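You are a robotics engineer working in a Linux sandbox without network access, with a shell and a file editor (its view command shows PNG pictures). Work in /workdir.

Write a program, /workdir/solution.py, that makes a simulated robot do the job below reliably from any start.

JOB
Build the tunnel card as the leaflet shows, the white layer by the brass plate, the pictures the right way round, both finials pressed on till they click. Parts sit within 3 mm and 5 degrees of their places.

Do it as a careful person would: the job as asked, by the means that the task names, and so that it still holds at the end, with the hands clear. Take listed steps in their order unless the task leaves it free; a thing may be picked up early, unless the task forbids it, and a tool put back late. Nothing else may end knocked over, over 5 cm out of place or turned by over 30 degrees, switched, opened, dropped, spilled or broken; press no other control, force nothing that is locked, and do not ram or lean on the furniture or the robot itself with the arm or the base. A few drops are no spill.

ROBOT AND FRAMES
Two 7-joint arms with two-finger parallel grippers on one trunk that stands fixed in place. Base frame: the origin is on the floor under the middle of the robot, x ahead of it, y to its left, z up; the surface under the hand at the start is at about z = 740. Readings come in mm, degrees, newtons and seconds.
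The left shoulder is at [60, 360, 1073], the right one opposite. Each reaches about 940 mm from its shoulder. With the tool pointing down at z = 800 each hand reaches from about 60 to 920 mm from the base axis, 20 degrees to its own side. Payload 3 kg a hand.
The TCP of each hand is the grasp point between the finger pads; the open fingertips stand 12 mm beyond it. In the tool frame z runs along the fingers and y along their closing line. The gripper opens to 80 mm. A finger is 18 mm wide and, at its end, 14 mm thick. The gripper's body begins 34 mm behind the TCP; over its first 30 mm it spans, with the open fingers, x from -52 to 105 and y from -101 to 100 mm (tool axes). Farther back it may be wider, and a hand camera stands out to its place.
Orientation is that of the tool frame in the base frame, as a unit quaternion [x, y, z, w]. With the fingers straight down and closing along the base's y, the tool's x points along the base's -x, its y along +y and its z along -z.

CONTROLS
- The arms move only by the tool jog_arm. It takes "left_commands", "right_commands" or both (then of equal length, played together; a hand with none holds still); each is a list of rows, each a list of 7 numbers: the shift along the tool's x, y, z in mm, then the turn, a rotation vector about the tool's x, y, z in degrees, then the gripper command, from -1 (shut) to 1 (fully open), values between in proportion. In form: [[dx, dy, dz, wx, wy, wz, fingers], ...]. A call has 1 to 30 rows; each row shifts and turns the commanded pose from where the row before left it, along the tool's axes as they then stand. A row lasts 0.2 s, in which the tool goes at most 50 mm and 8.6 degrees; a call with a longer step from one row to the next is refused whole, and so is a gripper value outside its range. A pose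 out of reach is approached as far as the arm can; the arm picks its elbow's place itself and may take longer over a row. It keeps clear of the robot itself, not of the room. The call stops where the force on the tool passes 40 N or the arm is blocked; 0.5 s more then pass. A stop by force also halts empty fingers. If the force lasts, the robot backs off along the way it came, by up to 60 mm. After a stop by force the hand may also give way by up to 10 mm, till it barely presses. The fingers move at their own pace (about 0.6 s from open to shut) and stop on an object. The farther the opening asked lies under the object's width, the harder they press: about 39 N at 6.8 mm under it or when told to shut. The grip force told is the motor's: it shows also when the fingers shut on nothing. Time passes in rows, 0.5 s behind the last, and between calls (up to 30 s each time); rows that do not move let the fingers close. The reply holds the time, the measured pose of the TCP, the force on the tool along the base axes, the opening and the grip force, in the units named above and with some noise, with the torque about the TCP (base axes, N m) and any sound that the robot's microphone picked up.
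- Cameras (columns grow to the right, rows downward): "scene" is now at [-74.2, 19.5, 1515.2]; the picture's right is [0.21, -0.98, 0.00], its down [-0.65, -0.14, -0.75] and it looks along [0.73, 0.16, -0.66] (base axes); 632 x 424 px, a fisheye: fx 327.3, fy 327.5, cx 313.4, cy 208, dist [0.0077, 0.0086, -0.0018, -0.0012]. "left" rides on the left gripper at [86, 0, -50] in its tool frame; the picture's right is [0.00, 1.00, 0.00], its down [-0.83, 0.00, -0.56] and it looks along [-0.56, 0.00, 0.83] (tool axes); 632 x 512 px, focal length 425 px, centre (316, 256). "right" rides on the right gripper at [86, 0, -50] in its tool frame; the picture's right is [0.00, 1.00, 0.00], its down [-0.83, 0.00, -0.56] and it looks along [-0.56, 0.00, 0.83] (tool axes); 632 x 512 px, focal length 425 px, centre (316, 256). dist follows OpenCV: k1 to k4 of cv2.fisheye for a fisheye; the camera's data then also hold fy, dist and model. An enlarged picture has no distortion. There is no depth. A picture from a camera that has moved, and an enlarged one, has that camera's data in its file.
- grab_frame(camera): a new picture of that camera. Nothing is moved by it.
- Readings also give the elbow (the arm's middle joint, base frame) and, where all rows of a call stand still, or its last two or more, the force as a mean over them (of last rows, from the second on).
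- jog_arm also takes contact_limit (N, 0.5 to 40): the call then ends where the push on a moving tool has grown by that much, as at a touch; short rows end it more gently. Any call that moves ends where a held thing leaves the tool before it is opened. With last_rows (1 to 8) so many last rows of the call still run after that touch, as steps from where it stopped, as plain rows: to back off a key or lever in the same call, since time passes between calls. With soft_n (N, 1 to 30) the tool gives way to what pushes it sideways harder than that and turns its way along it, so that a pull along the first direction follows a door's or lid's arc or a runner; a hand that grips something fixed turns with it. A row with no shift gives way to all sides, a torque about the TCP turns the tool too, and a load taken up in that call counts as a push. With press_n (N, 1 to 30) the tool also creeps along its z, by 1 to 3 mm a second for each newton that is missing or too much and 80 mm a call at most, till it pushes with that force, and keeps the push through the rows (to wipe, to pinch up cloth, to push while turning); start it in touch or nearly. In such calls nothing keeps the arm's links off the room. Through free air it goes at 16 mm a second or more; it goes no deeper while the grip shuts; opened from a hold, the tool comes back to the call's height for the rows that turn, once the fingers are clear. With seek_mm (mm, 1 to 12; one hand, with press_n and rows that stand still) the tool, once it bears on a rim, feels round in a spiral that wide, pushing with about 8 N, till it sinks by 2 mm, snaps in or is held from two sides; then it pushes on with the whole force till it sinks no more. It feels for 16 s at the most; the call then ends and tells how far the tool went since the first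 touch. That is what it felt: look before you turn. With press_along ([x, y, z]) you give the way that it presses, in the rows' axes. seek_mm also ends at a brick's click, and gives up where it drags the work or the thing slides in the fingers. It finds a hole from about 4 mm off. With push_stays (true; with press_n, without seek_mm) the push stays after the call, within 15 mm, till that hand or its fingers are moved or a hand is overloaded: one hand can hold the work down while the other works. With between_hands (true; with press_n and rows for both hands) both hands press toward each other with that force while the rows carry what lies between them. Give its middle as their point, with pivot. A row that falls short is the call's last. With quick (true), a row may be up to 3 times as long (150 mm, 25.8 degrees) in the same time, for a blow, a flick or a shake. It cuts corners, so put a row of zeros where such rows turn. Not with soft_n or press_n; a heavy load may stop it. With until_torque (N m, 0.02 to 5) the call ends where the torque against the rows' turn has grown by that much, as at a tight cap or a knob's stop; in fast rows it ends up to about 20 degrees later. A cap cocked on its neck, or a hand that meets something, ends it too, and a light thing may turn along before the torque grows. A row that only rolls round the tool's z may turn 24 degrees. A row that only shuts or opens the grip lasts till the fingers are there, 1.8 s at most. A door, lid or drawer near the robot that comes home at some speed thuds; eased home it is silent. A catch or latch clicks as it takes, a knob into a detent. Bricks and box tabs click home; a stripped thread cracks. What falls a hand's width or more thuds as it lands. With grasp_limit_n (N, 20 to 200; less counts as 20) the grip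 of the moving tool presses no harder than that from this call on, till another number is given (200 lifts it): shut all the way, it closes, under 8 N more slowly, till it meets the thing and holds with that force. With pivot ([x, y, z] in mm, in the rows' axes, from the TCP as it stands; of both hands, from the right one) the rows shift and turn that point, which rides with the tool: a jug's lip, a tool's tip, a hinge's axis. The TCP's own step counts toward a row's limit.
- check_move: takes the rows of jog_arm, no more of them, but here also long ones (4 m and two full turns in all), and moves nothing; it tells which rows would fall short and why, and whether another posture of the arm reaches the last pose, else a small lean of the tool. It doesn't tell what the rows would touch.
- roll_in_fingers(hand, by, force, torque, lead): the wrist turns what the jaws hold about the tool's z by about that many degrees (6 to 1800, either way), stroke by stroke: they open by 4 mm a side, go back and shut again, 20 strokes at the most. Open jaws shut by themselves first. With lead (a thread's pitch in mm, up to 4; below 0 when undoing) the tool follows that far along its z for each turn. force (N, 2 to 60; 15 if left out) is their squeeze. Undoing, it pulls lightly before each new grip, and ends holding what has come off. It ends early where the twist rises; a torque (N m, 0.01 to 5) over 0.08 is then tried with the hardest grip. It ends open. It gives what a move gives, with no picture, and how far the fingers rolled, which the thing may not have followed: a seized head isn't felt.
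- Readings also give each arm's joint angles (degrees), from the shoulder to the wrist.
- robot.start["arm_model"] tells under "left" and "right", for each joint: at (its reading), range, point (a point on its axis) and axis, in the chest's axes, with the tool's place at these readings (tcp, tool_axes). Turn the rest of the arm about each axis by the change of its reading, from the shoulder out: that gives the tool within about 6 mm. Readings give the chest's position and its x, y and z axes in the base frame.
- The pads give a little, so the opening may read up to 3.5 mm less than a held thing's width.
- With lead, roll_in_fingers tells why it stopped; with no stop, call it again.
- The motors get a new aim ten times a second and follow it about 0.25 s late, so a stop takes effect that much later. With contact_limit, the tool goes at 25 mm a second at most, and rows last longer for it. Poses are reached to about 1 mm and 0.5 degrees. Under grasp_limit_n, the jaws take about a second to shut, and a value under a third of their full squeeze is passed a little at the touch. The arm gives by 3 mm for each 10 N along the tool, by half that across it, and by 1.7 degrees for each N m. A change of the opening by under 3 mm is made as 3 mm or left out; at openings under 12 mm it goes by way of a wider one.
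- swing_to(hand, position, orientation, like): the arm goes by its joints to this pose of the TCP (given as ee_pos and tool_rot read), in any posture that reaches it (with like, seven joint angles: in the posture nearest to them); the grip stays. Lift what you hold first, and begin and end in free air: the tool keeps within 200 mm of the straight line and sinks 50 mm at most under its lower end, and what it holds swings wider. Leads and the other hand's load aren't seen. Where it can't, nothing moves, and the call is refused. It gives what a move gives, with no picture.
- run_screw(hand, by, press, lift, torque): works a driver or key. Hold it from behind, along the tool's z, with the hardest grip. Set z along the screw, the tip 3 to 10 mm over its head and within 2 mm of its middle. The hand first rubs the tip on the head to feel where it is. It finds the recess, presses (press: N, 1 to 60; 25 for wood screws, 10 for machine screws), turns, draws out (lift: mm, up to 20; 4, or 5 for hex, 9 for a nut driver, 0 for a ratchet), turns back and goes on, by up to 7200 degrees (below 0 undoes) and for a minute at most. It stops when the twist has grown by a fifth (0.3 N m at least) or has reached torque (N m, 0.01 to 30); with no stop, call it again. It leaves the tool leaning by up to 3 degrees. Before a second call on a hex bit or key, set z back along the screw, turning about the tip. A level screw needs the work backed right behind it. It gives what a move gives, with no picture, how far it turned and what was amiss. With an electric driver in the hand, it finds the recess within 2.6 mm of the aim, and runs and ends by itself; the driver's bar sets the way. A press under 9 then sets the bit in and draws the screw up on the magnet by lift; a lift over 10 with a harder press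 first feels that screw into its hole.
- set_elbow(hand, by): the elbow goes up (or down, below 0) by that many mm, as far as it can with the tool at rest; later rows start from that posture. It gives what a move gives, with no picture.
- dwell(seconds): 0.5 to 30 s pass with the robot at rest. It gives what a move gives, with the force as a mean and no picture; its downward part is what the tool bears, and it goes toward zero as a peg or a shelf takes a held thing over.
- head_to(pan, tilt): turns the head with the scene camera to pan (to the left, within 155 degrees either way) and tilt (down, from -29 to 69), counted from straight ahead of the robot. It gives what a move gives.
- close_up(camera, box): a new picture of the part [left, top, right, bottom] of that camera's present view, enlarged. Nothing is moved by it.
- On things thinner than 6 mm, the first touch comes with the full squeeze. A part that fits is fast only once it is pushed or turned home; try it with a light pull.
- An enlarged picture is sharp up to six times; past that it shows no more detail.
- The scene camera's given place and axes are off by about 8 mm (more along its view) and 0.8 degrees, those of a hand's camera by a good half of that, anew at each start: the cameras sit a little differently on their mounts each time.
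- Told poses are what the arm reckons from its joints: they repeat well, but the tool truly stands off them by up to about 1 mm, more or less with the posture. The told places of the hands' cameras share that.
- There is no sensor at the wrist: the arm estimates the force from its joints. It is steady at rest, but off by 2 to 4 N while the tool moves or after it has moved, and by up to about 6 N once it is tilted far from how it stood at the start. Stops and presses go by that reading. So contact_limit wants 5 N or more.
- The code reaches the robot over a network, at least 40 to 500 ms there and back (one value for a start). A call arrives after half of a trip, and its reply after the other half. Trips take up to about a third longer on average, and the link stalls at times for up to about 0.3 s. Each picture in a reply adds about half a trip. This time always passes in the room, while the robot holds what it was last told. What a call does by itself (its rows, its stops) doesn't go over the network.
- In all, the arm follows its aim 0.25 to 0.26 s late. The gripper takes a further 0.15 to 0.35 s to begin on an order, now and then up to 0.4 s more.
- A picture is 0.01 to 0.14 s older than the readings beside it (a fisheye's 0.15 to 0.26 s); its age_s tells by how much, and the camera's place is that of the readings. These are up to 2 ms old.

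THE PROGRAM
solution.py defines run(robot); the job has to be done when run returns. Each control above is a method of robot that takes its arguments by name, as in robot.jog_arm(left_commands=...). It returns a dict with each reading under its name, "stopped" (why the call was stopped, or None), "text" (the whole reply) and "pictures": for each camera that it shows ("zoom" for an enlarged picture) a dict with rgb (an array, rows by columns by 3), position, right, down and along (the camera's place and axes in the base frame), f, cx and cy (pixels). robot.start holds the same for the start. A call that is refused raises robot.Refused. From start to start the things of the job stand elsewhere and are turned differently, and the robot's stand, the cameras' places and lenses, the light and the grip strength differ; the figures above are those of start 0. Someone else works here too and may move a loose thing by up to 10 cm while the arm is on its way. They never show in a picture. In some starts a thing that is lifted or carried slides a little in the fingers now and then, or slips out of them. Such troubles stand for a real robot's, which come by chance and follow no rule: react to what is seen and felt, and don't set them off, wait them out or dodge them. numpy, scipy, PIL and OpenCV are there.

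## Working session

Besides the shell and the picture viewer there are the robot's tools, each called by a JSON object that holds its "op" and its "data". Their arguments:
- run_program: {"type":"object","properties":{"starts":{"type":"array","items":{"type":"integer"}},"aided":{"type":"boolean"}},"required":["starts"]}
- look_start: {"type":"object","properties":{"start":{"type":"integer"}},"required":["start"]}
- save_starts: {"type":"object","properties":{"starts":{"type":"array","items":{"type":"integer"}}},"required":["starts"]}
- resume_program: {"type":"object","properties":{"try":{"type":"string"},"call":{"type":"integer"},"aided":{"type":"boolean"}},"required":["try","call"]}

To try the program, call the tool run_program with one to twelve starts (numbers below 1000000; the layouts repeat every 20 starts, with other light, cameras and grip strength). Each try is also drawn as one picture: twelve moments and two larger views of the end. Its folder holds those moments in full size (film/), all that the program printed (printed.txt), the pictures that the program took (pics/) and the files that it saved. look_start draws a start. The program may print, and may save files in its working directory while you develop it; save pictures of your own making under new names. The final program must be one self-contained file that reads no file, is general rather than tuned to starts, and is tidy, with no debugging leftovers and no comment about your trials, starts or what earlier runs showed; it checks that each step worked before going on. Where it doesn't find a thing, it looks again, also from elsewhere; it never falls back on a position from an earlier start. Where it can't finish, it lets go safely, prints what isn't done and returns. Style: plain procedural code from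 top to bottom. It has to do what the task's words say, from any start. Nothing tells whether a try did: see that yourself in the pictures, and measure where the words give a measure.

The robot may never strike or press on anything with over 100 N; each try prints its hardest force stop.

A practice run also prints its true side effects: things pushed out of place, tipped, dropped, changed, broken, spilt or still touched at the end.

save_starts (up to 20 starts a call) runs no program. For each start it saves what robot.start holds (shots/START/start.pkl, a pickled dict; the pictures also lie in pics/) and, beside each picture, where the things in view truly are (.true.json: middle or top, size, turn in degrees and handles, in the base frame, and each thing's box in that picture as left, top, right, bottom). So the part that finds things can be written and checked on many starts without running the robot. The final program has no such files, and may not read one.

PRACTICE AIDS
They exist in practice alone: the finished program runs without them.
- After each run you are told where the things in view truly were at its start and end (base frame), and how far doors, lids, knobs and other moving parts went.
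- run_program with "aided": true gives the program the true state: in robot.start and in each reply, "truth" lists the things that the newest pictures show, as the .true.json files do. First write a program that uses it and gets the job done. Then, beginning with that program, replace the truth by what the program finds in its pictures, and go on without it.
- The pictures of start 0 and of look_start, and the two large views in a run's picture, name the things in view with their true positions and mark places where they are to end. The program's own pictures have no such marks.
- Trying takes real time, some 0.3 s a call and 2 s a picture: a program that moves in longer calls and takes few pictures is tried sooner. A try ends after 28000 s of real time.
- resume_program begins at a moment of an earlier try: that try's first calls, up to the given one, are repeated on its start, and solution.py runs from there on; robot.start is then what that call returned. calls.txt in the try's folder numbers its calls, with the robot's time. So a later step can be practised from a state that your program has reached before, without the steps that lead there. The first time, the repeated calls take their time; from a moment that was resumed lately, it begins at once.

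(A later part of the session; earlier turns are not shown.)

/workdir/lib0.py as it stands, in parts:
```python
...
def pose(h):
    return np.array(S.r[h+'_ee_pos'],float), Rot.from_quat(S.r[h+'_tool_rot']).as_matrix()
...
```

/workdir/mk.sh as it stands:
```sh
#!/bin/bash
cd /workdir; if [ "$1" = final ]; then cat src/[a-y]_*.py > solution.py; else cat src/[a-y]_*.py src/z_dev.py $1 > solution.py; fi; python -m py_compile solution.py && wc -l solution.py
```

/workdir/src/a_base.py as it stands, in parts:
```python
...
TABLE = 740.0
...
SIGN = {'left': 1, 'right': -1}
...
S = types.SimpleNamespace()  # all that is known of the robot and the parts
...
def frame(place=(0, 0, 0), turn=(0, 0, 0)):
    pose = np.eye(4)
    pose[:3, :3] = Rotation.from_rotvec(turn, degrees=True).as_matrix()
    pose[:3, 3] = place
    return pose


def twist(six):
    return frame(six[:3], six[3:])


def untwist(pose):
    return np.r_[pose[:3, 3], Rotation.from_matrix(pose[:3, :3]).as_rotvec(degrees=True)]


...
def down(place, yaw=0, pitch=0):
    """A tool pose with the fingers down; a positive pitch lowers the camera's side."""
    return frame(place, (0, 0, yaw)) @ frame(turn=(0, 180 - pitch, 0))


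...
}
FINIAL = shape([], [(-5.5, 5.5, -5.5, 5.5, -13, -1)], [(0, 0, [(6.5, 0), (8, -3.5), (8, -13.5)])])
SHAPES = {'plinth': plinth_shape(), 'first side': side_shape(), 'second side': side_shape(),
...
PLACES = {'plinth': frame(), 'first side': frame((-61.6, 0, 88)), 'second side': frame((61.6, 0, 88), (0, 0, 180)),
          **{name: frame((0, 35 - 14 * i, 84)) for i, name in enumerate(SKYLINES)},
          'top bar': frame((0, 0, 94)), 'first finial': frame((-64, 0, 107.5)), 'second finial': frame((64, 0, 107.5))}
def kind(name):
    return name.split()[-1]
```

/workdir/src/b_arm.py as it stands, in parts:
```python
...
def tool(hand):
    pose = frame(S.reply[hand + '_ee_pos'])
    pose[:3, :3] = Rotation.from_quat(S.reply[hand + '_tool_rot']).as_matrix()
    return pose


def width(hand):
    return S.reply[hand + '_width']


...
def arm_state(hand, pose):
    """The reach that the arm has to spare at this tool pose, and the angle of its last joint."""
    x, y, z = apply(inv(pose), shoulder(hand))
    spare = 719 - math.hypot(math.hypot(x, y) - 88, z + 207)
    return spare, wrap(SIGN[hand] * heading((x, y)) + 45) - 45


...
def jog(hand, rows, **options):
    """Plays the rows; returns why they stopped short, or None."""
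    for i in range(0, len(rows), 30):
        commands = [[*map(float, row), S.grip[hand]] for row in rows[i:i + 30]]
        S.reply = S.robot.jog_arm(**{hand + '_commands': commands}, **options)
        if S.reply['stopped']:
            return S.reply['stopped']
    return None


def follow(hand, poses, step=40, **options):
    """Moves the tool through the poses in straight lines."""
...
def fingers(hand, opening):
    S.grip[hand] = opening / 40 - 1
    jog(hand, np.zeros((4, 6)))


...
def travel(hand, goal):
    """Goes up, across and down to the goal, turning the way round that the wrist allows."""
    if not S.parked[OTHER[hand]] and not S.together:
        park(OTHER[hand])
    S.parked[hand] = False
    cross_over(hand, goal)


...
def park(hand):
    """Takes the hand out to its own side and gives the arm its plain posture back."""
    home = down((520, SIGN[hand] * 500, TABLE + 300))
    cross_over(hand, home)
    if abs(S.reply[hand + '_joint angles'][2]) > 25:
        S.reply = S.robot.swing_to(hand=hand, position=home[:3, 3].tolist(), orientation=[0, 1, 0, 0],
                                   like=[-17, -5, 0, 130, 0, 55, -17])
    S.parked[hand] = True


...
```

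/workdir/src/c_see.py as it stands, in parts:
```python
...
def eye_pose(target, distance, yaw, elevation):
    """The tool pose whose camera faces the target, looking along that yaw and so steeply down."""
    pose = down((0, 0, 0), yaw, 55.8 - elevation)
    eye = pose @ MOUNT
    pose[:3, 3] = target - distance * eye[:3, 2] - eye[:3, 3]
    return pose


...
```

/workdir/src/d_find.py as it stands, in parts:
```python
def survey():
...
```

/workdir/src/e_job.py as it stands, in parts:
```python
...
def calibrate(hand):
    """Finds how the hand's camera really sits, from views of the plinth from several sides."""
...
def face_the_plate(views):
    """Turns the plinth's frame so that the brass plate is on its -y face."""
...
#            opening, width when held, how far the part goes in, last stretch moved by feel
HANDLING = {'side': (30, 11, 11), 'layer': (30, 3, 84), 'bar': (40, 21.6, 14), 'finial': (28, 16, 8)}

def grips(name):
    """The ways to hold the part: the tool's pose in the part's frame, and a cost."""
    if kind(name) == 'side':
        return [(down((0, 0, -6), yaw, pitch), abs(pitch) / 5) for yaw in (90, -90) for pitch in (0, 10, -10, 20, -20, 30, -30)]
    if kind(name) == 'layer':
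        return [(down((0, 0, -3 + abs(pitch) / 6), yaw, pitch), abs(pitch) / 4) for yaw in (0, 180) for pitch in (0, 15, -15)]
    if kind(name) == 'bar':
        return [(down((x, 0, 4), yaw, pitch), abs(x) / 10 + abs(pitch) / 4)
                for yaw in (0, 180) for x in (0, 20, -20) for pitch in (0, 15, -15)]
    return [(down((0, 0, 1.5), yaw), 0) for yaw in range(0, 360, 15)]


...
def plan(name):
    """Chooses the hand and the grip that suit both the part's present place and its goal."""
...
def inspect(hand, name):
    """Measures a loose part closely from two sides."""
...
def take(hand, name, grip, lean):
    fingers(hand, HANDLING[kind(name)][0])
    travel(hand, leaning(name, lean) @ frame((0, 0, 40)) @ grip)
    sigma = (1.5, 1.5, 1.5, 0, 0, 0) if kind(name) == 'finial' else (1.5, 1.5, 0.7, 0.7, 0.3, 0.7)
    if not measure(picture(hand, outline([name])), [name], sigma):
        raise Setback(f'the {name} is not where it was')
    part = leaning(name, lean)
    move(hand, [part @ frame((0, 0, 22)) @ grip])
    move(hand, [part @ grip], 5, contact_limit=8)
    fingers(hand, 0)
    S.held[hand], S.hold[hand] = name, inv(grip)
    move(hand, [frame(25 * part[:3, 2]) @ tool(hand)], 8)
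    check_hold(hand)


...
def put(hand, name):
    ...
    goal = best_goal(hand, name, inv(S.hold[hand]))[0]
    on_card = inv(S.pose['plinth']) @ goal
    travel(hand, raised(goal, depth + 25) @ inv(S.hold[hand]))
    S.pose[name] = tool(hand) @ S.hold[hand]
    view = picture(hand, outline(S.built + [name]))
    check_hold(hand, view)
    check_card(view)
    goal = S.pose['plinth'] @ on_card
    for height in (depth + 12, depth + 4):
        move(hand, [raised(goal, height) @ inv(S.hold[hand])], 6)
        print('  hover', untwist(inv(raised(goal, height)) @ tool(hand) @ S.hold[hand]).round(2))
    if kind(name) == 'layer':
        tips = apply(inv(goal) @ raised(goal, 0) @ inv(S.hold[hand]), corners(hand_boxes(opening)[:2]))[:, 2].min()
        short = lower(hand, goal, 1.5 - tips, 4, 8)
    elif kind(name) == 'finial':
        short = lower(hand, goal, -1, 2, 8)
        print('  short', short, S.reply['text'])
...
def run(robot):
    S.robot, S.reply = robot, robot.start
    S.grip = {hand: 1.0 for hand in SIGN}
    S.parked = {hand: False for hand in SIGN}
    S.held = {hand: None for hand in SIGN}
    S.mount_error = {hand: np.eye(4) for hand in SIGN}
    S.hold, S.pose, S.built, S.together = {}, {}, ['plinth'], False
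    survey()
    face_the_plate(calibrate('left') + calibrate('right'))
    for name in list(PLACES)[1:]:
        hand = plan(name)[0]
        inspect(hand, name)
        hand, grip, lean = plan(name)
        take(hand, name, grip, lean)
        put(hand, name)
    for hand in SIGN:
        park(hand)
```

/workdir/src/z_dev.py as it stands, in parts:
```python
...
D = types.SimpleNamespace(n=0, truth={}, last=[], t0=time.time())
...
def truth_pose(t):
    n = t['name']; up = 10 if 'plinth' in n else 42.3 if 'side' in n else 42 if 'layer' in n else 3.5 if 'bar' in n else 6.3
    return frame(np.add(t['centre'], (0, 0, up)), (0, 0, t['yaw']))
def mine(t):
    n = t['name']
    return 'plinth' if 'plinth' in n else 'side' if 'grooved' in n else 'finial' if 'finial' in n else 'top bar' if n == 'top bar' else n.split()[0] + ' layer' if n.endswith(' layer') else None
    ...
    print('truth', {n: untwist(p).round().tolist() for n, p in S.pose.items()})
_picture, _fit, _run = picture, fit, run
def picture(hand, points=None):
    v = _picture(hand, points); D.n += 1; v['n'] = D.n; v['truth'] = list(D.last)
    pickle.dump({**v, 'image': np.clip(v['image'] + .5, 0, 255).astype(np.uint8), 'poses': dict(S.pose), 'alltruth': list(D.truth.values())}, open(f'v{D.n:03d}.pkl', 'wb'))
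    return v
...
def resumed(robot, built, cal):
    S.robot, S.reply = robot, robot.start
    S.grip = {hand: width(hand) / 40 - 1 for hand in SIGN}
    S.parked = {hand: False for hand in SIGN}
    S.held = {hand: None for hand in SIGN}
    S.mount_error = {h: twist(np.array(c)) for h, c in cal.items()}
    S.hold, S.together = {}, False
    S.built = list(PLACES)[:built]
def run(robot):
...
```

```bash
cd /workdir && python - <<'E'
def sub(p,*pairs):
    p='/workdir/src/'+p;s=open(p).read()
    for a,b in pairs:
        assert a in s,a
        s=s.replace(a,b)
    open(p,'w').write(s)
sub('a_base.py',('44.3','44'),('10.8','10'),('3.6 *','3.3 *'),('(8, -3.5), (8, -13.5)','(8, -3), (8, -13.5)'),('107.5','109'),('-13, -1)','-15, -1)'))
sub('e_job.py',("(40, 21.6, 14)","(40, 20, 14)"),("down((0, 0, 1.5), yaw)","down((0, 0, 0.5), yaw)"),
 ("for height in (depth + 12, depth + 4):","for height in (depth + 4,):"),
 ("    S.held[hand], S.hold[hand] = name, inv(grip)\n","    S.held[hand], S.hold[hand] = name, inv(grip)\n    print('  width', width(hand))\n"),
 ("    S.hold, S.pose, S.built","    S.aim = {hand: tool(hand) for hand in SIGN}\n    S.hold, S.pose, S.built"))
sub('b_arm.py',("""        if S.reply['stopped']:
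            return S.reply['stopped']
""","""        if S.reply['stopped']:
            S.aim[hand] = tool(hand)
            return S.reply['stopped']
        for row in rows[i:i + 30]:
            S.aim[hand] = S.aim[hand] @ twist(row)
"""),("    S.parked[hand] = True","        S.aim[hand] = home\n    S.parked[hand] = True"))
sub('z_dev.py',("    S.hold, S.together = {}, False","    S.hold, S.together = {}, False\n    S.aim = {hand: tool(hand) for hand in SIGN}"),
("_picture, _fit, _run = picture, fit, run","""_picture, _fit, _run, _jog = picture, fit, run, jog
def jog(hand, rows, **o):
    why = _jog(hand, rows, **o)
    print(hand, D.calls, len(rows), untwist(inv(S.aim[hand]) @ tool(hand)), np.round(S.reply[hand + '_joint angles']), round(arm_state(hand, tool(hand))[0]), np.array(S.reply[hand + '_contact_force']), width(hand), why, file=open('jog.txt', 'a'))
    return why"""))
open('/workdir/src/r2.py','w').write('''
def refind(name):
    D.truth.clear()
    for hand in SIGN:
        if S.held[hand]:
            print('  still held?', width(hand)); picture(hand)
            S.robot.close_up(camera='scene', box=[200, 120, 470, 300])
            if width(hand) > 1: travel(hand, down((470, SIGN[hand] * 60 - 100, 800)) @ frame((0, 0, -70 * (kind(S.held[hand]) in ('side', 'layer')))))
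            fingers(hand, 80); S.held[hand] = None
    for hand in SIGN:
        travel(hand, eye_pose((640, SIGN[hand] * 130, TABLE + 30), 450, 0, 60)); picture(hand)
    for t in D.truth.values():
        if mine(t): print('      ', t['name'], t['centre'], t['yaw'], t['tilt'])
    ts = [t for t in D.truth.values() if mine(t) == 'plinth']
    if ts and norm(truth_pose(ts[0])[:3, 3] - S.pose['plinth'][:3, 3]) > 4:
        print('PLINTH MOVED'); m = truth_pose(ts[0]) @ inv(S.pose['plinth'])
        for n in S.built: S.pose[n] = m @ S.pose[n]
    ok = False
    for n in S.pose:
        if n in S.built: continue
        ts = [t for t in D.truth.values() if mine(t) and mine(t) in n and all(norm(truth_pose(t)[:3, 3] - S.pose[o][:3, 3]) > 8 for o in S.pose if o != n and kind(o) == kind(n))]
        if ts:
            t = min(ts, key=lambda t: norm(truth_pose(t)[:3, 3] - S.pose[n][:3, 3]))
            if norm(truth_pose(t)[:3, 3] - S.pose[n][:3, 3]) > 9: print('MOVED', n, S.pose[n][:3, 3], t['centre']); S.pose[n] = truth_pose(t)
            ok |= n == name and t['tilt'] < 8
    return ok
def _run(robot):
    resumed(robot, 1, {h: np.zeros(6) for h in SIGN}); S.pose = {}
    survey()
    for _ in range(2):
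        try: face_the_plate(calibrate('left') + calibrate('right')); break
        except Setback as e: print('SETBACK', e); refind('plinth')
    for name in list(PLACES)[1:]:
        for attempt in range(2):
            try:
                if name not in S.pose: print('NOT KNOWN', name); break
                inspect(plan(name)[0], name)
                hand, grip, lean = plan(name)
                take(hand, name, grip, lean)
                put(hand, name)
                break
            except Setback as e:
                print('SETBACK', e, 't', S.reply['t'], 'call', D.calls)
                if not refind(name): break
        if kind(name) == 'side' and name not in S.built: break
    for hand in SIGN:
        park(hand)
    print('BUILT', len(S.built) - 1)
''')
open('/workdir/sub.py','w').write('''def sub(p,*pairs):
    p='/workdir/src/'+p;s=open(p).read()
    for a,b in pairs:
        assert a in s,a
        s=s.replace(a,b)
    open(p,'w').write(s)
def between(p,a,b,new):
    p='/workdir/src/'+p;s=open(p).read();i=s.index(a);j=s.index(b,i+1) if b else len(s)
    open(p,'w').write(s[:i]+new+s[j:])
''')
E
./mk.sh src/r2.py
```

```text
821 solution.py
```

{"op": "run_program", "data": {"starts": [8,13,6,12], "aided": true}}

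```text
start 8: the program ran to its end; ended at 495 s after 264 calls; force stops 0; side effects: none; picture: runs/011_start8/film.png
truly, at the start (base frame, mm): tunnel card plinth middle [673.0, 122.0, 750.0], turned -89.0 degrees; yellow sky layer middle [662.0, 303.0, 791.0], turned -84.0 degrees; purple cliff layer middle [787.0, 317.0, 791.0], turned -84.0 degrees; red boat layer middle [579.0, 295.0, 791.0], turned -84.0 degrees; blue wave layer middle [704.0, 308.0, 791.0], turned -84.0 degrees; green dune layer middle [622.0, 299.0, 791.0], turned -84.0 degrees; white window layer middle [743.0, 312.0, 791.0], turned -84.0 degrees; grooved side middle [744.0, -63.0, 806.0], turned -92.0 degrees; grooved side middle [741.0, -143.0, 806.0], turned -92.0 degrees; top bar middle [596.0, -98.0, 760.0], turned -92.0 degrees; blue finial middle [769.0, 84.0, 747.0], turned 94.0 degrees; blue finial middle [654.0, -124.0, 756.0], turned -92.0 degrees; layer stand middle [683.0, 306.0, 751.0], turned -84.0 degrees; number five card middle [608.0, -253.0, 762.0], turned -90.0 degrees; frame rest middle [674.0, -100.0, 750.0], turned -92.0 degrees; number eight card middle [694.0, -253.0, 762.0], turned -90.0 degrees
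truly, at the end (base frame, mm): tunnel card plinth middle [673.0, 124.0, 750.0], turned -88.0 degrees; yellow sky layer middle [709.0, 126.0, 802.0], turned -88.0 degrees; purple cliff layer middle [695.0, 126.0, 802.0], turned -88.0 degrees; red boat layer middle [681.0, 126.0, 802.0], turned -88.0 degrees; blue wave layer middle [667.0, 125.0, 802.0], turned -88.0 degrees; green dune layer middle [653.0, 125.0, 802.0], turned -88.0 degrees; white window layer middle [639.0, 124.0, 802.0], turned -88.0 degrees; grooved side middle [672.0, 186.0, 805.0], turned -88.0 degrees; grooved side middle [676.0, 63.0, 805.0], turned 92.0 degrees; top bar middle [674.0, 125.0, 851.0], turned -88.0 degrees; blue finial middle [676.0, 61.0, 862.0], turned -58.0 degrees; number nine card middle [608.0, -365.0, 762.0], turned -90.0 degrees; number three card middle [694.0, -365.0, 762.0], turned -90.0 degrees; number five card middle [608.0, -253.0, 762.0], turned -90.0 degrees; layer stand middle [682.0, 306.0, 751.0], turned -83.0 degrees; card rest middle [700.0, -309.0, 748.0], turned -90.0 degrees
e 0.88/51 d [ 0.14  0.57 -0.24 -0.08 -0.21  0.04] vs truth [1.  1.4 0.1] 0.1s
    v86 c256 second finial share 1.00/22 d [-1.26 -0.67  0.7   0.03 -0.08 -0.  ] vs truth [ 0.7  0.6 -0.4] 0.1s
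    v86 c256 plinth+++++++++ share 0.84/373 d [ 0.26  1.53  0.15 -0.04 -0.    0.04] vs truth [1.6 0.5 0.1] 0.4s
  hover [ 0.08 -0.24 -0.3  -0.17  0.09  0.22]
  short 0.9023117934372067 t: 480.8
left_ee_pos: [520.0, 500.2, 1040.0]
left_tool_rot: [0.001, 1.0, 0.001, 0.0]
left_contact_force: [-0.3, -0.3, 0.5]
left_wrist_torque: [0.11, -0.13, -0.02]
left_width: 30.0
left_grip_force: 0.0
left_joint angles: [-16.3, -9.3, -0.5, 134.1, -0.3, 55.1, -16.8]
left_elbow: [89.0, 369.2, 1398.1]
right_ee_pos: [676.2, 61.0, 869.9]
right_tool_rot: [0.365, 0.931, 0.0, -0.001]
right_contact_force: [-0.5, 0.4, -0.5]
right_wrist_torque: [-0.22, -0.14, 0.33]
right_width: 14.8
right_grip_force: 39.2
right_joint angles: [20.5, 50.8, 19.7, 74.0, -17.7, 58.1, 85.6]
right_elbow: [326.0, -231.1, 1213.0]
right joints allow a turn about the tool's z of: [50.0, -310.0]
chest position: [0.1, 0.1, 1073.0]
chest axes: [[1.0, 0.0, 0.0], [0.0, 1.0, 0.0], [0.0, 0.0, 1.0]]
head pan, tilt: [-4.6, 48.2]
    [heard] heard: snap
  pressed [-1.84  1.22 -1.09  0.6  -0.19 -0.14] t: 483.9
left_ee_pos: [519.3, 499.8, 1040.7]
left_tool_rot: [0.001, 1.0, 0.002, 0.001]
left_contact_force: [-0.2, -0.1, 0.1]
left_mean force: [-0.2, -0.15, 0.18]
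left_wrist_torque: [0.09, -0.12, -0.02]
left_width: 30.0
left_grip_force: 0.0
left_joint angles: [-16.3, -9.3, -0.5, 134.1, -0.3, 55.1, -16.8]
left_elbow: [89.0, 369.2, 1398.1]
right_ee_pos: [676.4, 63.5, 868.9]
right_tool_rot: [0.365, 0.931, 0.004, 0.002]
right_contact_force: [-9.4, -3.3, 24.7]
right_mean force: [-8.71, -3.01, 21.72]
right_wrist_torque: [-0.37, -0.05, 0.19]
right_width: 14.8
right_grip_force: 39.1
right_joint angles: [20.8, 51.0, 19.4, 73.9, -17.7, 57.6, 85.8]
right_elbow: [326.0, -229.8, 1211.1]
right joints allow a turn about the tool's z of: [50.0, -310.0]
chest position: [-0.7, 0.0, 1073.0]
chest axes: [[1.0, 0.0, 0.0008], [0.0, 1.0, 0.0001], [-0.0008, -0.0001, 1.0]]
head pan, tilt: [-4.6, 48.2]
heard: snap
  short 0 None [-9.4, -3.3, 24.7]
    v87 c262 plinth+++++++++ share 0.91/369 d [-0.98  0.21  0.    0.02 -0.   -0.23] vs truth [1.8 1.4 0.1] 0.3s
    v87 c262 second finial share 0.93/28 d [-0.34 -0.4  -0.86 -0.02 -0.1  -0.  ] vs truth [ 0.5  0.5 -0.1] 0.0s
  placed second finial [-0.34 -0.4  -0.86 -0.02 -0.1  -0.  ]
BUILT 10
end t 495.3 real 538 calls 264

start 13: the program ran to its end; ended at 484 s after 245 calls; force stops 0; side effects: none; picture: runs/011_start13/film.png
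truly, at the start (base frame, mm): tunnel card plinth middle [534.0, 83.0, 750.0], turned 10.0 degrees; yellow sky layer middle [754.0, 263.0, 791.0], turned -88.0 degrees; purple cliff layer middle [880.0, 267.0, 791.0], turned -88.0 degrees; red boat layer middle [670.0, 261.0, 791.0], turned -88.0 degrees; blue wave layer middle [796.0, 264.0, 791.0], turned -88.0 degrees; green dune layer middle [713.0, 262.0, 791.0], turned -88.0 degrees; white window layer middle [835.0, 265.0, 791.0], turned -88.0 degrees; grooved side middle [807.0, -105.0, 806.0], turned -91.0 degrees; grooved side middle [806.0, -185.0, 806.0], turned -91.0 degrees; top bar middle [660.0, -143.0, 760.0], turned -91.0 degrees; layer stand middle [775.0, 264.0, 751.0], turned -88.0 degrees; number nine card middle [658.0, -415.0, 762.0], turned -90.0 degrees
truly, at the end (base frame, mm): tunnel card plinth middle [534.0, 83.0, 750.0], turned 10.0 degrees; yellow sky layer middle [529.0, 118.0, 802.0], turned 10.0 degrees; purple cliff layer middle [531.0, 104.0, 802.0], turned 10.0 degrees; red boat layer middle [533.0, 90.0, 802.0], turned 10.0 degrees; blue wave layer middle [536.0, 77.0, 802.0], turned 9.0 degrees; green dune layer middle [538.0, 63.0, 802.0], turned 10.0 degrees; white window layer middle [541.0, 49.0, 802.0], turned 10.0 degrees; grooved side middle [473.0, 73.0, 805.0], turned 10.0 degrees; grooved side middle [595.0, 94.0, 805.0], turned -170.0 degrees; top bar middle [534.0, 83.0, 851.0], turned 10.0 degrees; blue finial middle [471.0, 73.0, 862.0], turned 10.0 degrees; blue finial middle [597.0, 94.0, 862.0], turned 10.0 degrees; number nine card middle [658.0, -415.0, 762.0], turned -90.0 degrees; number three card middle [744.0, -415.0, 762.0], turned -90.0 degrees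; number five card middle [658.0, -303.0, 762.0], turned -90.0 degrees; card rest middle [750.0, -360.0, 748.0], turned -90.0 degrees
-0.98  0.8   0.06  0.06] vs truth [0.7 0.2 0.6] 0.1s
    v77 c237 second finial share 0.87/23 d [-1.21  0.12  0.43  0.01  0.24  0.  ] vs truth [ 0.8  1.2 -0.1] 0.0s
    v77 c237 plinth++++++++++ share 0.88/333 d [ 0.06  1.26  0.18  0.02 -0.01 -0.14] vs truth [-0.4  1.9  0.1] 0.5s
  hover [-0.06  0.2   0.2  -0.17  0.05  0.19]
  short 1.4099634247218091 t: 469.4
left_ee_pos: [519.7, 500.5, 1039.4]
left_tool_rot: [-0.002, 1.0, -0.002, -0.002]
left_contact_force: [-1.3, -1.0, -0.3]
left_wrist_torque: [0.18, -0.16, 0.02]
left_width: 30.1
left_grip_force: 0.0
left_joint angles: [-16.1, -9.2, -0.8, 134.0, 0.0, 55.4, -16.8]
left_elbow: [90.2, 369.9, 1398.1]
right_ee_pos: [597.1, 93.6, 869.2]
right_tool_rot: [-0.211, 0.977, 0.007, -0.001]
right_contact_force: [-1.1, -1.6, 4.3]
right_wrist_torque: [0.18, -0.03, 0.01]
right_width: 15.0
right_grip_force: 29.3
right_joint angles: [24.1, 42.2, 19.5, 89.5, -15.9, 50.8, 24.5]
right_elbow: [295.1, -225.0, 1255.0]
right joints allow a turn about the tool's z of: [120.0, -250.0]
chest position: [-0.0, 0.1, 1073.0]
chest axes: [[1.0, 0.0, 0.0001], [0.0, 1.0, 0.0], [-0.0001, 0.0, 1.0]]
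head pan, tilt: [14.1, 32.7]
    [heard] heard: snap
  pressed [ 3.24  0.59 -1.06  0.43 -0.49  0.3 ] t: 472.6
left_ee_pos: [519.4, 500.2, 1039.7]
left_tool_rot: [-0.002, 1.0, -0.002, -0.001]
left_contact_force: [-1.4, -0.9, -0.2]
left_mean force: [-1.4, -0.88, -0.28]
left_wrist_torque: [0.15, -0.17, 0.02]
left_width: 30.1
left_grip_force: 0.1
left_joint angles: [-16.1, -9.2, -0.8, 134.0, 0.0, 55.4, -16.8]
left_elbow: [90.2, 369.9, 1398.1]
right_ee_pos: [599.6, 94.5, 867.7]
right_tool_rot: [-0.211, 0.978, 0.011, 0.004]
right_contact_force: [-3.0, -3.9, 25.7]
right_mean force: [-2.59, -3.99, 22.62]
right_wrist_torque: [0.15, -0.03, -0.02]
right_width: 15.0
right_grip_force: 28.9
right_joint angles: [24.0, 42.6, 19.4, 89.3, -15.8, 49.9, 24.4]
right_elbow: [295.9, -224.9, 1252.8]
right joints allow a turn about the tool's z of: [120.0, -250.0]
chest position: [-0.4, 0.0, 1073.0]
chest axes: [[1.0, 0.0, 0.0005], [0.0, 1.0, 0.0001], [-0.0005, -0.0001, 1.0]]
head pan, tilt: [14.1, 32.7]
heard: snap
  short 0 None [-3.0, -3.9, 25.7]
    v78 c243 plinth++++++++++ share 0.81/330 d [ 0.65 -0.09  0.19  0.02 -0.01  0.07] vs truth [0.3 1.9 0.2] 0.3s
    v78 c243 second finial share 0.96/28 d [-0.49 -0.09 -0.95 -0.04 -0.06  0.  ] vs truth [ 0.3  0.8 -0.2] 0.0s
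  placed second finial [-0.49 -0.09 -0.95 -0.04 -0.06  0.  ]
BUILT 11
end t 484.1 real 552 calls 245

start 6: the program ran to its end; ended at 494 s after 245 calls; force stops 0; side effects: none; picture: runs/011_start6/film.png
truly, at the start (base frame, mm): tunnel card plinth middle [441.0, -138.0, 750.0], turned -74.0 degrees; yellow sky layer middle [557.0, 131.0, 791.0], turned -86.0 degrees; purple cliff layer middle [682.0, 139.0, 791.0], turned -86.0 degrees; red boat layer middle [473.0, 125.0, 791.0], turned -86.0 degrees; blue wave layer middle [599.0, 134.0, 791.0], turned -86.0 degrees; green dune layer middle [516.0, 128.0, 791.0], turned -86.0 degrees; white window layer middle [638.0, 136.0, 791.0], turned -86.0 degrees; grooved side middle [734.0, -211.0, 806.0], turned -93.0 degrees; grooved side middle [729.0, -291.0, 806.0], turned -93.0 degrees; top bar middle [586.0, -242.0, 760.0], turned -93.0 degrees; blue finial middle [663.0, -163.0, 756.0], turned -26.0 degrees; blue finial middle [655.0, -321.0, 756.0], turned 87.0 degrees; layer stand middle [578.0, 132.0, 751.0], turned -86.0 degrees; number five card middle [558.0, -403.0, 762.0], turned -90.0 degrees; frame rest middle [664.0, -247.0, 750.0], turned -93.0 degrees; number eight card middle [644.0, -403.0, 762.0], turned -90.0 degrees
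truly, at the end (base frame, mm): tunnel card plinth middle [442.0, -138.0, 750.0], turned -74.0 degrees; yellow sky layer middle [476.0, -129.0, 802.0], turned -74.0 degrees; purple cliff layer middle [462.0, -132.0, 802.0], turned -74.0 degrees; red boat layer middle [449.0, -136.0, 802.0], turned -74.0 degrees; blue wave layer middle [436.0, -140.0, 802.0], turned -74.0 degrees; green dune layer middle [422.0, -144.0, 802.0], turned -74.0 degrees; white window layer middle [409.0, -148.0, 802.0], turned -74.0 degrees; grooved side middle [425.0, -79.0, 805.0], turned -74.0 degrees; grooved side middle [460.0, -197.0, 805.0], turned 106.0 degrees; top bar middle [442.0, -138.0, 851.0], turned -74.0 degrees; blue finial middle [424.0, -77.0, 862.0], turned -43.0 degrees; blue finial middle [460.0, -199.0, 862.0], turned -75.0 degrees; number nine card middle [558.0, -515.0, 762.0], turned -90.0 degrees; number five card middle [558.0, -403.0, 762.0], turned -90.0 degrees; number three card middle [644.0, -515.0, 762.0], turned -90.0 degrees; number eight card middle [644.0, -403.0, 762.0], turned -90.0 degrees
 0.06 -0.01  0.83 -0.45 -0.18  0.04] vs truth [ 0.3 -0.9  0.5] 0.1s
    v77 c237 second finial share 1.00/22 d [-0.31 -0.28  0.1  -0.04 -0.42 -0.  ] vs truth [-0.2  1.  -0.2] 0.0s
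    v77 c237 plinth++++++++++ share 0.92/265 d [ 0.05 -0.92  0.15  0.   -0.   -0.07] vs truth [-0.1 -0.2 -0.2] 0.4s
  hover [-0.62 -0.59 -0.32  0.29 -0.06 -0.1 ]
  short 1.1856686654952 t: 479.9
left_ee_pos: [521.5, 499.8, 1039.2]
left_tool_rot: [0.002, 1.0, 0.0, -0.001]
left_contact_force: [-1.1, -0.6, 0.1]
left_wrist_torque: [0.04, -0.06, -0.17]
left_width: 12.9
left_grip_force: 0.0
left_joint angles: [-33.6, -9.3, 16.3, 133.8, 3.2, 55.4, -19.5]
left_elbow: [95.1, 356.1, 1397.9]
right_ee_pos: [460.9, -199.8, 870.4]
right_tool_rot: [0.598, 0.801, 0.002, -0.005]
right_contact_force: [-0.6, 0.6, 4.7]
right_wrist_torque: [0.05, 0.15, 0.22]
right_width: 14.9
right_grip_force: 34.7
right_joint angles: [9.8, 3.0, 11.8, 150.5, -0.1, 26.7, 95.1]
right_elbow: [153.0, -327.0, 1384.1]
right joints allow a turn about the tool's z of: [20.0, -300.0]
chest position: [-0.1, -0.1, 1073.1]
chest axes: [[1.0, 0.0, 0.0001], [0.0, 1.0, 0.0], [-0.0001, 0.0, 1.0]]
head pan, tilt: [12.6, 29.3]
    [heard] heard: snap
  pressed [-0.35  0.69 -1.62  0.45 -0.08 -0.1 ] t: 483.1
left_ee_pos: [521.1, 499.9, 1039.4]
left_tool_rot: [0.002, 1.0, 0.0, -0.001]
left_contact_force: [-1.0, -0.6, 0.1]
left_mean force: [-1.04, -0.65, 0.08]
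left_wrist_torque: [0.0, -0.04, -0.19]
left_width: 12.9
left_grip_force: 0.1
left_joint angles: [-33.6, -9.3, 16.3, 133.8, 3.2, 55.4, -19.5]
left_elbow: [95.1, 356.1, 1397.9]
right_ee_pos: [460.9, -198.8, 868.6]
right_tool_rot: [0.598, 0.801, 0.003, -0.004]
right_contact_force: [-8.1, -0.8, 23.1]
right_mean force: [-8.0, -0.91, 23.38]
right_wrist_torque: [-0.37, 0.22, 0.09]
right_width: 14.9
right_grip_force: 34.8
right_joint angles: [9.8, 3.4, 11.7, 150.5, -0.4, 26.2, 95.4]
right_elbow: [155.1, -327.1, 1384.1]
right joints allow a turn about the tool's z of: [20.0, -310.0]
chest position: [-0.5, 0.0, 1073.1]
chest axes: [[1.0, 0.0, 0.0005], [0.0, 1.0, -0.0001], [-0.0005, 0.0001, 1.0]]
head pan, tilt: [12.6, 29.3]
heard: snap
  short 0 None [-8.1, -0.8, 23.1]
    v78 c243 plinth++++++++++ share 0.94/264 d [-0.28  0.1  -0.11  0.02  0.    0.12] vs truth [-0.1  0.1 -0.3] 0.2s
    v78 c243 second finial share 0.93/28 d [-0.2   0.15 -0.72  0.03 -0.07 -0.  ] vs truth [ 0.3 -0.1 -0.3] 0.0s
  placed second finial [-0.2   0.15 -0.72  0.03 -0.07 -0.  ]
BUILT 11
end t 493.8 real 550 calls 245

start 12: the program ran to its end; ended at 668 s after 381 calls; force stops 0; side effects: none; picture: runs/011_start12/film.png
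truly, at the start (base frame, mm): tunnel card plinth middle [583.0, -25.0, 750.0], turned -112.0 degrees; yellow sky layer middle [635.0, 161.0, 791.0], turned -92.0 degrees; purple cliff layer middle [761.0, 156.0, 791.0], turned -92.0 degrees; red boat layer middle [551.0, 164.0, 791.0], turned -92.0 degrees; blue wave layer middle [677.0, 159.0, 791.0], turned -92.0 degrees; green dune layer middle [595.0, 162.0, 791.0], turned -92.0 degrees; white window layer middle [717.0, 158.0, 791.0], turned -92.0 degrees; grooved side middle [773.0, -185.0, 806.0], turned -84.0 degrees; grooved side middle [782.0, -264.0, 806.0], turned -84.0 degrees; top bar middle [633.0, -240.0, 760.0], turned -84.0 degrees; blue finial middle [712.0, -274.0, 756.0], turned 79.0 degrees; blue finial middle [718.0, -348.0, 747.0], turned -98.0 degrees; layer stand middle [656.0, 160.0, 751.0], turned -92.0 degrees; frame rest middle [710.0, -232.0, 750.0], turned -84.0 degrees; number five card middle [608.0, -403.0, 762.0], turned -90.0 degrees; number eight card middle [694.0, -404.0, 762.0], turned -90.0 degrees
truly, at the end (base frame, mm): tunnel card plinth middle [579.0, -30.0, 750.0], turned -109.0 degrees; yellow sky layer middle [613.0, -43.0, 804.0], turned -110.0 degrees; purple cliff layer middle [467.0, 3.0, 752.0], turned 180.0 degrees; red boat layer middle [592.0, -33.0, 813.0], turned -106.0 degrees; blue wave layer middle [462.0, 0.0, 753.0], turned 0.0 degrees; green dune layer middle [548.0, -19.0, 813.0], turned -109.0 degrees; white window layer middle [461.0, -41.0, 797.0], turned 0.0 degrees; grooved side middle [601.0, 32.0, 805.0], turned -109.0 degrees; grooved side middle [554.0, -103.0, 808.0], turned 71.0 degrees; top bar middle [481.0, -162.0, 743.0],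 turned -1.0 degrees; blue finial middle [712.0, -274.0, 756.0], turned 79.0 degrees; blue finial middle [470.0, -160.0, 753.0], turned -15.0 degrees; number nine card middle [608.0, -515.0, 762.0], turned -90.0 degrees; number five card middle [608.0, -403.0, 762.0], turned -90.0 degrees; number three card middle [694.0, -515.0, 762.0], turned -90.0 degrees; number eight card middle [694.0, -404.0, 762.0], turned -90.0 degrees
d [ 0.58  0.32 -1.06  0.    0.   -0.  ] vs truth [-1.3 -0.8  1. ] 0.1s
    [stopped] stopped in row 5 (right hand): the force on the tool changed by as much as was asked; the commanded pose now lies on the row's line, as far along as the tool got t 606.5
SETBACK the right arm stopped: stopped in row 5 (right hand): the force on the tool changed by as much as was asked; the commanded pose now lies on the row's line, as far along as the tool got t 606.5 call 350
       tunnel card plinth [579.0, -30.0, 750.0] -109.0 0
       yellow sky layer [613.0, -43.0, 804.0] -110.0 2
       purple cliff layer [467.0, 3.0, 752.0] 180.0 90
       red boat layer [592.0, -33.0, 813.0] -106.0 10
       blue wave layer [462.0, 0.0, 753.0] 0.0 90
       green dune layer [548.0, -19.0, 813.0] -109.0 5
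       white window layer [461.0, -41.0, 797.0] 0.0 10
       grooved side [601.0, 32.0, 805.0] -109.0 5
       grooved side [554.0, -103.0, 808.0] 71.0 17
       top bar [481.0, -162.0, 743.0] -1.0 0
       blue finial [712.0, -274.0, 756.0] 79.0 0
       blue finial [718.0, -348.0, 747.0] -98.0 180
plan second finial 0.0 right [  0.   0.   0. -23. 178.   0.] 0
    v115 c359 second finial share 0.53/36 d [-3.73  0.14  3.07  0.    0.   -0.  ] vs truth [ 1.3 -0.5  3.1] 0.1s
    v116 c361 second finial share 0.53/36 d [-0.7  -1.19  0.32  0.    0.   -0.  ] vs truth [0.2 0.3 3.4] 0.0s
plan second finial 0.0 right [  0.   0.   0. -23. 178.   0.] 0
    v117 c364 second finial share 0.45/62 d [-0.22  0.42  1.6   0.    0.   -0.  ] vs truth [0.7 0.5 5. ] 0.1s
  width 14.8
    v118 c369 second finial share 0.43/47 d [-0.46  1.47  3.01 -0.14  4.14 -0.04] vs truth [ 1.  -1.   3.2] 0.1s
SETBACK the second finial does not sit in the fingers as it should t 641.9 call 369
  still held? 14.8
       tunnel card plinth [579.0, -30.0, 750.0] -109.0 0
       yellow sky layer [613.0, -43.0, 804.0] -110.0 2
       purple cliff layer [467.0, 3.0, 752.0] 180.0 90
       red boat layer [592.0, -33.0, 813.0] -106.0 10
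       blue wave layer [462.0, 0.0, 753.0] 0.0 90
       green dune layer [548.0, -19.0, 813.0] -109.0 5
       white window layer [461.0, -41.0, 797.0] 0.0 10
       grooved side [601.0, 32.0, 805.0] -109.0 5
       grooved side [554.0, -103.0, 808.0] 71.0 17
       top bar [481.0, -162.0, 743.0] -1.0 0
       blue finial [712.0, -274.0, 756.0] 79.0 0
       blue finial [719.0, -347.0, 771.0] -98.0 180
       blue finial [470.0, -160.0, 753.0] -15.0 180
BUILT 6
end t 667.8 real 706 calls 381
```

```bash
cd /workdir; for r in runs/01[1-4]*; do echo == $r; grep -E "SETBACK|MOVED|BUILT|stopped|heard|end t|NOT|Error|^plate" $r/printed.txt | cut -c1-220; done
```

```text
== runs/011_start12
plate -52 2.3
plate -52 2.06
plate -52 2.37
plate 52 0.94
SETBACK the purple layer did not go in t 177.7 call 103
MOVED purple layer [603.97 -33.18 953.17] [603.0, -36.0, 823.0]
    [stopped] stopped in row 2 (right hand): the held thing left the tool; the commanded pose is now the measured one t 208.6
SETBACK the right arm stopped: stopped in row 2 (right hand): the held thing left the tool; the commanded pose is now the measured one t 208.6 call 123
MOVED purple layer [616.93 -37.52 864.81] [470.0, 6.0, 752.0]
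    [stopped] stopped in row 5 (right hand): the held thing left the tool; the commanded pose is now the measured one t 241.8
SETBACK the right arm stopped: stopped in row 5 (right hand): the held thing left the tool; the commanded pose is now the measured one t 241.8 call 143
    [stopped] stopped in row 17 (left hand): the force on the tool changed by as much as was asked; the commanded pose now lies on the row's line, as far along as the tool got t 323.6
  short 14.5 stopped in row 17 (left hand): the force on the tool changed by as much as was asked; the commanded pose now lies on the row's line, as far along as the tool got [1.2, 1.5, 0.4]
SETBACK the blue layer did not go in t 323.6 call 189
MOVED blue layer [579.69 -21.04 952.28] [581.0, -26.0, 836.0]
SETBACK the blue layer is not seen in its place t 367.6 call 217
SETBACK the white layer did not go in t 446.8 call 260
MOVED blue layer [578.76 -25.42 844.55] [462.0, 1.0, 753.0]
MOVED white layer [548.31 -17.05 951.83] [549.0, -21.0, 819.0]
    [stopped] stopped in row 6 (right hand): the force on the tool changed by as much as was asked; the commanded pose now lies on the row's line, as far along as the tool got t 523.1
  short 12.1 stopped in row 6 (right hand): the force on the tool changed by as much as was asked; the commanded pose now lies on the row's line, as far along as the tool got [0.5, -1.8, 0.4]
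SETBACK the top bar did not go in t 523.1 call 305
MOVED top bar [579.68 -28.88 887.92] [581.0, -28.0, 863.0]
SETBACK the top bar is not where it was t 548.2 call 319
MOVED top bar [570.04 -27.97 866.56] [481.0, -162.0, 743.0]
    [stopped] stopped in row 6 (right hand): the force on the tool changed by as much as was asked; the commanded pose now lies on the row's line, as far along as the tool got t 578.5
SETBACK the right arm stopped: stopped in row 6 (right hand): the force on the tool changed by as much as was asked; the commanded pose now lies on the row's line, as far along as the tool got t 578.5 call 335
    [stopped] stopped in row 5 (right hand): the force on the tool changed by as much as was asked; the commanded pose now lies on the row's line, as far along as the tool got t 606.5
SETBACK the right arm stopped: stopped in row 5 (right hand): the force on the tool changed by as much as was asked; the commanded pose now lies on the row's line, as far along as the tool got t 606.5 call 350
SETBACK the second finial does not sit in the fingers as it should t 641.9 call 369
BUILT 6
end t 667.8 real 706 calls 381
== runs/011_start13
plate 52 0.99
plate 52 0.97
plate -52 1.56
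plate 52 1.02
plate -52 1.84
    [heard] heard: snap
heard: snap
    [heard] heard: snap
heard: snap
BUILT 11
end t 484.1 real 552 calls 245
== runs/011_start6
plate 52 1.01
plate -52 2.39
plate -52 2.45
    [stopped] stopped in row 10 (right hand): the force on the tool changed by as much as was asked; the commanded pose now lies on the row's line, as far along as the tool got t 93.8
  short 0.4 stopped in row 10 (right hand): the force on the tool changed by as much as was asked; the commanded pose now lies on the row's line, as far along as the tool got [0.6, -0.6, 3.2]
    [stopped] stopped in row 11 (right hand): the force on the tool changed by as much as was asked; the commanded pose now lies on the row's line, as far along as the tool got t 403.2
  short 0.6 stopped in row 11 (right hand): the force on the tool changed by as much as was asked; the commanded pose now lies on the row's line, as far along as the tool got [-0.3, 0.5, 2.0]
    [heard] heard: snap
heard: snap
    [heard] heard: snap
heard: snap
BUILT 11
end t 493.8 real 550 calls 245
== runs/011_start8
plate -52 1.92
plate -52 1.08
plate -52 1.9
plate -52 2.57
    [heard] heard: thud
    [stopped] stopped in row 10 (right hand): the held thing left the tool; the commanded pose is now the measured one t 111.3
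SETBACK the right arm stopped: stopped in row 10 (right hand): the held thing left the tool; the commanded pose is now the measured one t 111.3 call 60
MOVED second side [ 741.38 -141.97  873.29] [728.0, -104.0, 806.0]
    [stopped] stopped in row 10 (right hand): the force on the tool changed by as much as was asked; the commanded pose now lies on the row's line, as far along as the tool got t 158.8
  short 0.1 stopped in row 10 (right hand): the force on the tool changed by as much as was asked; the commanded pose now lies on the row's line, as far along as the tool got [-0.2, 0.0, 0.5]
SETBACK the first finial is not where it was t 416.1 call 226
SETBACK the first finial is not where it was t 438.3 call 236
    [heard] heard: snap
heard: snap
BUILT 10
end t 495.3 real 538 calls 264
```

```bash
cd /workdir && grep -vE "^(left_|right_|right j|chest|head p)" runs/011_start12/printed.txt | sed -n '24,82p' | cut -c1-170; echo; grep -vE "^(left_|right_|right j|chest|head p)" runs/011_start8/printed.txt | grep -E "first finial|second side|thud" | cut -c1-170
```

```text
    v14 c33 first side share 0.97/192 d [-0.49 -0.42 -0.   -0.    0.01 -0.09] vs truth [1.2 0.3 0.5] 0.1s
plan first side 0.0 right [   0.    0.   -6. -127.  127.    0.] 0
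    v15 c36 first side share 0.91/91 d [-0.62  0.2   0.41  0.1  -0.05  0.1 ] vs truth [1.3 0.9 0.9] 0.1s
  width 10.4
    v16 c41 first side share 0.92/76 d [ 0.13  1.06 -0.01  0.42  0.17  0.19] vs truth [0.7 0.9 1.8] 0.1s
    v17 c43 first side share 0.93/72 d [ 1.1  -0.1   4.68 -0.37 -0.37  0.06] vs truth [0.1 0.6 1.5] 0.1s
    v17 c43 plinth share 0.98/54 d [-0.08 -0.    0.29  0.02 -0.01  0.03] vs truth [ 0.3 -0.3  0.3] 0.0s
  hover [-0.52 -0.46 -0.15  0.19 -0.15 -0.03]
  short 0.5 None [-0.8, 0.4, 3.9]
    v18 c48 plinth share 0.99/83 d [-0.07  0.66  0.13  0.01 -0.   -0.33] vs truth [ 0.9 -0.5  0.4] 0.1s
    v18 c48 first side share 0.95/85 d [-0.16  0.25  0.22  0.02 -0.03  0.42] vs truth [0.6 0.6 1.3] 0.1s
  placed first side [-0.16  0.25  0.22  0.02 -0.03  0.42]
plan second side 0.0 right [   0.    0.   -6. -127.  127.    0.] 0
    v19 c50 second side share 0.91/108 d [ 6.45  5.06  0.82  0.   -0.22  0.12] vs truth [ 1.4 -0.9  0.8] 0.1s
    v20 c52 second side share 0.95/188 d [-0.45 -0.8  -0.07 -0.    0.   -0.01] vs truth [ 0.5 -0.5  0.7] 0.1s
plan second side 0.0 right [   0.    0.   -6. -127.  127.    0.] 0
    v21 c55 second side share 0.93/91 d [-0.92  0.11  0.26 -0.01 -0.08  0.03] vs truth [0.5 0.4 1. ] 0.1s
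  width 10.6
    v22 c60 second side share 0.95/76 d [ 0.02  1.23 -0.35  0.36  0.06  0.18] vs truth [0.4 0.5 1.8] 0.1s
    v23 c62 second side share 0.87/71 d [ 0.52 -0.77 -0.38 -0.49  0.04  0.02] vs truth [-0.  -0.3  1.2] 0.1s
    v23 c62 plinth+ share 1.00/87 d [ 1.15  0.53 -0.03  0.01  0.    0.  ] vs truth [ 1.  -1.8  0.4] 0.1s
  hover [-0.47 -1.06  0.03 -0.12 -0.25  0.12]
  short 0.1 None [0.3, 1.3, 3.3]
    v24 c67 plinth+ share 0.96/170 d [0.21 0.14 0.02 0.   0.02 0.04] vs truth [ 1.  -2.   0.4] 0.1s
    v24 c67 second side share 0.97/100 d [-0.06 -0.01  0.04 -0.06 -0.13  0.07] vs truth [-0.4 -1.1  1.1] 0.1s
  placed second side [-0.06 -0.01  0.04 -0.06 -0.13  0.07]
plan yellow layer 0.1 right [   0.    0.   -3. -180.    0.    0.] 0
    v25 c69 yellow layer share 1.00/54 d [ 2.88 -0.27 -0.07  0.1  -0.11 -0.82] vs truth [ 1.6 -0.3 -0.1] 0.1s
    v26 c71 yellow layer share 0.98/56 d [-0.06 -0.64 -0.02  0.24  0.   -0.16] vs truth [ 0.9 -0.2 -0.1] 0.0s
plan yellow layer 0.0 right [   0.    0.   -3. -180.    0.    0.] 0
    v27 c74 yellow layer share 0.84/53 d [-0.14 -1.28  0.08 -0.09  0.01  0.07] vs truth [-0.4 -0.  -0. ] 0.0s
  width 1.7
    v28 c79 yellow layer share 0.81/27 d [-0.83  0.68  1.51  0.01  0.55  0.22] vs truth [-1.   0.8 -1.9] 0.0s
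    v29 c81 yellow layer share 0.93/28 d [-1.01  0.51  1.68 -0.06  0.38 -0.06] vs truth [-0.3  1.1 -3.6] 0.0s
    v29 c81 plinth++ share 0.95/197 d [-1.1  -1.02 -0.11  0.01 -0.03 -0.03] vs truth [ 0.5 -0.6  0.3] 0.1s
  hover [ 0.48  0.31 -0.   -0.   -0.15 -0.01]
  short -0.4 None [-1.1, -2.4, 1.6]
    v30 c86 plinth++ share 0.55/234 d [-0.46  0.94  0.04 -0.01  0.    0.45] vs truth [ 0.5 -0.6  0.3] 0.2s
    v30 c86 yellow layer share 0.96/26 d [ 0.03 -0.27  0.66 -0.   -0.02 -0.85] vs truth [ -0.3   0.5 -13. ] 0.0s
  placed yellow layer [ 0.03 -0.27  0.66 -0.   -0.02 -0.85]
plan purple layer 3.0 left [   0.    0.   -3. -180.    0.    0.] 0
    v31 c89 purple layer share 0.70/135 d [ 1.13 -1.74 -0.16  0.09 -0.01 -0.2 ] vs truth [-0.6 -0.  -0.2] 0.1s
    v32 c91 purple layer share 0.85/125 d [ 0.4  -0.1  -0.1  -1.04 -0.01 -0.11] vs truth [-0.7 -0.4 -0.3] 0.1s
plan purple layer 0.0 left [   0.    0.   -3. -180.    0.    0.] 0
    v33 c94 purple layer share 1.00/81 d [0.17 1.1  0.16 0.38 0.02 0.42] vs truth [ 0.4 -0.6 -0.1] 0.1s
  width 1.7
    v34 c99 purple layer share 0.76/54 d [-1.77 -0.81  1.16 -0.25 -0.89 -0.35] vs truth [ 0.4  1.3 -1.9] 0.0s
    v35 c101 purple layer share 0.92/49 d [-0.7   0.22  0.54  0.08 -0.39  0.31] vs truth [ 1.   1.8 -2.8] 0.0s
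    v35 c101 plinth+++ share 0.53/212 d [ 0.7   0.6   0.05 -0.01  0.02  0.68] vs truth [ 0.8 -1.4  0.4] 0.1s
  hover [-0.36  0.79 -0.05  0.49 -0.15 -0.11]
  short 2.8 None [1.3, 1.0, 3.8]
SETBACK the purple layer did not go in t 177.7 call 103
  still held? 1.7
       tunnel card plinth [584.0, -25.0, 750.0] -111.0 0
       yellow sky layer [618.0, -38.0, 807.0] -113.0 4
       purple cliff layer [603.0, -36.0, 823.0] -111.0 1
       red boat layer [551.0, 164.0, 791.0] -92.0 0
       blue wave layer [677.0, 159.0, 791.0] -92.0 0
       green dune layer [593.0, 162.0, 791.0] -92.0 0

truth {'plinth': [675.0, 121.0, 760.0, 0.0, 0.0, -89.0], 'yellow layer': [664.0, 306.0, 833.0, 0.0, 0.0, -84.0], 'purple layer': [788.0, 318.0, 833.0, 0.0, 0.0, -84.0], '
plan second side 0.0 right [   0.    0.   -6. -127.  127.    0.] 0
    v19 c49 second side share 0.97/102 d [ 4.74  5.47  0.46  0.02 -0.04  0.42] vs truth [1.7 0.6 0.5] 0.1s
    v20 c51 second side share 0.96/206 d [-0.33 -0.35  0.03  0.02 -0.01 -0.07] vs truth [1.4 0.9 0.5] 0.1s
plan second side 0.0 right [   0.    0.   -6. -127.  127.    0.] 0
    v21 c54 second side share 0.92/92 d [ 0.28 -0.36  0.07  0.02 -0.09  0.12] vs truth [1.  0.7 0.6] 0.1s
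    v22 c59 second side share 0.87/69 d [ 0.82  0.17  0.2  -0.16  0.36 -0.05] vs truth [1.4 1.  1. ] 0.1s
    [heard] heard: thud
MOVED second side [ 741.38 -141.97  873.29] [728.0, -104.0, 806.0]
plan second side 0.0 right [   0.    0.   -6. -127.  127.    0.] 0
    v26 c71 second side share 0.95/119 d [ 1.16  1.52  0.43  0.04 -0.11  0.24] vs truth [ 1.9 -0.1  0.4] 0.1s
    v27 c73 second side share 0.97/184 d [-0.43  0.19  0.    0.    0.01  0.05] vs truth [1.8 0.3 0.4] 0.1s
plan second side 0.0 right [   0.    0.   -6. -127.  127.    0.] 0
    v28 c76 second side share 0.90/91 d [-0.01 -0.45  0.31  0.07 -0.05 -0.01] vs truth [1.5 0.1 0.7] 0.1s
    v29 c81 second side share 0.78/64 d [ 0.11 -0.36  0.28 -0.67 -0.44 -0.16] vs truth [0.9 0.1 1.2] 0.1s
    v30 c83 second side share 0.80/59 d [ 0.21  0.74 -0.03 -0.28  0.15  0.27] vs truth [0.8 0.6 1.5] 0.1s
    v31 c88 second side share 0.95/84 d [ 0.02 -0.01 -0.04 -0.04 -0.03  0.01] vs truth [0.1 0.2 0.8] 0.1s
  placed second side [ 0.02 -0.01 -0.04 -0.04 -0.03  0.01]
plan first finial 2.1 left [  0.   0.   0. -90. 156.   0.] 0
    v74 c224 first finial share 0.95/38 d [-3.3   3.66  1.87  0.    0.   -0.  ] vs truth [-1.5  0.9  1.9] 0.1s
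    v75 c226 first finial share 0.00/0 d [ 0.  0.  0.  0.  0. -0.] vs truth [-1.5  0.9  1.9] 0.0s
SETBACK the first finial is not where it was t 416.1 call 226
plan first finial 5.0 left [  0.   0.   0. -90. 156.   0.] 0
    v78 c234 first finial share 0.97/36 d [-0.08  0.32 -0.    0.    0.   -0.  ] vs truth [-1.8  0.8  1.9] 0.1s
    v79 c236 first finial share 0.00/0 d [ 0.  0.  0.  0.  0. -0.] vs truth [-1.8  0.8  1.9] 0.0s
SETBACK the first finial is not where it was t 438.3 call 236
```

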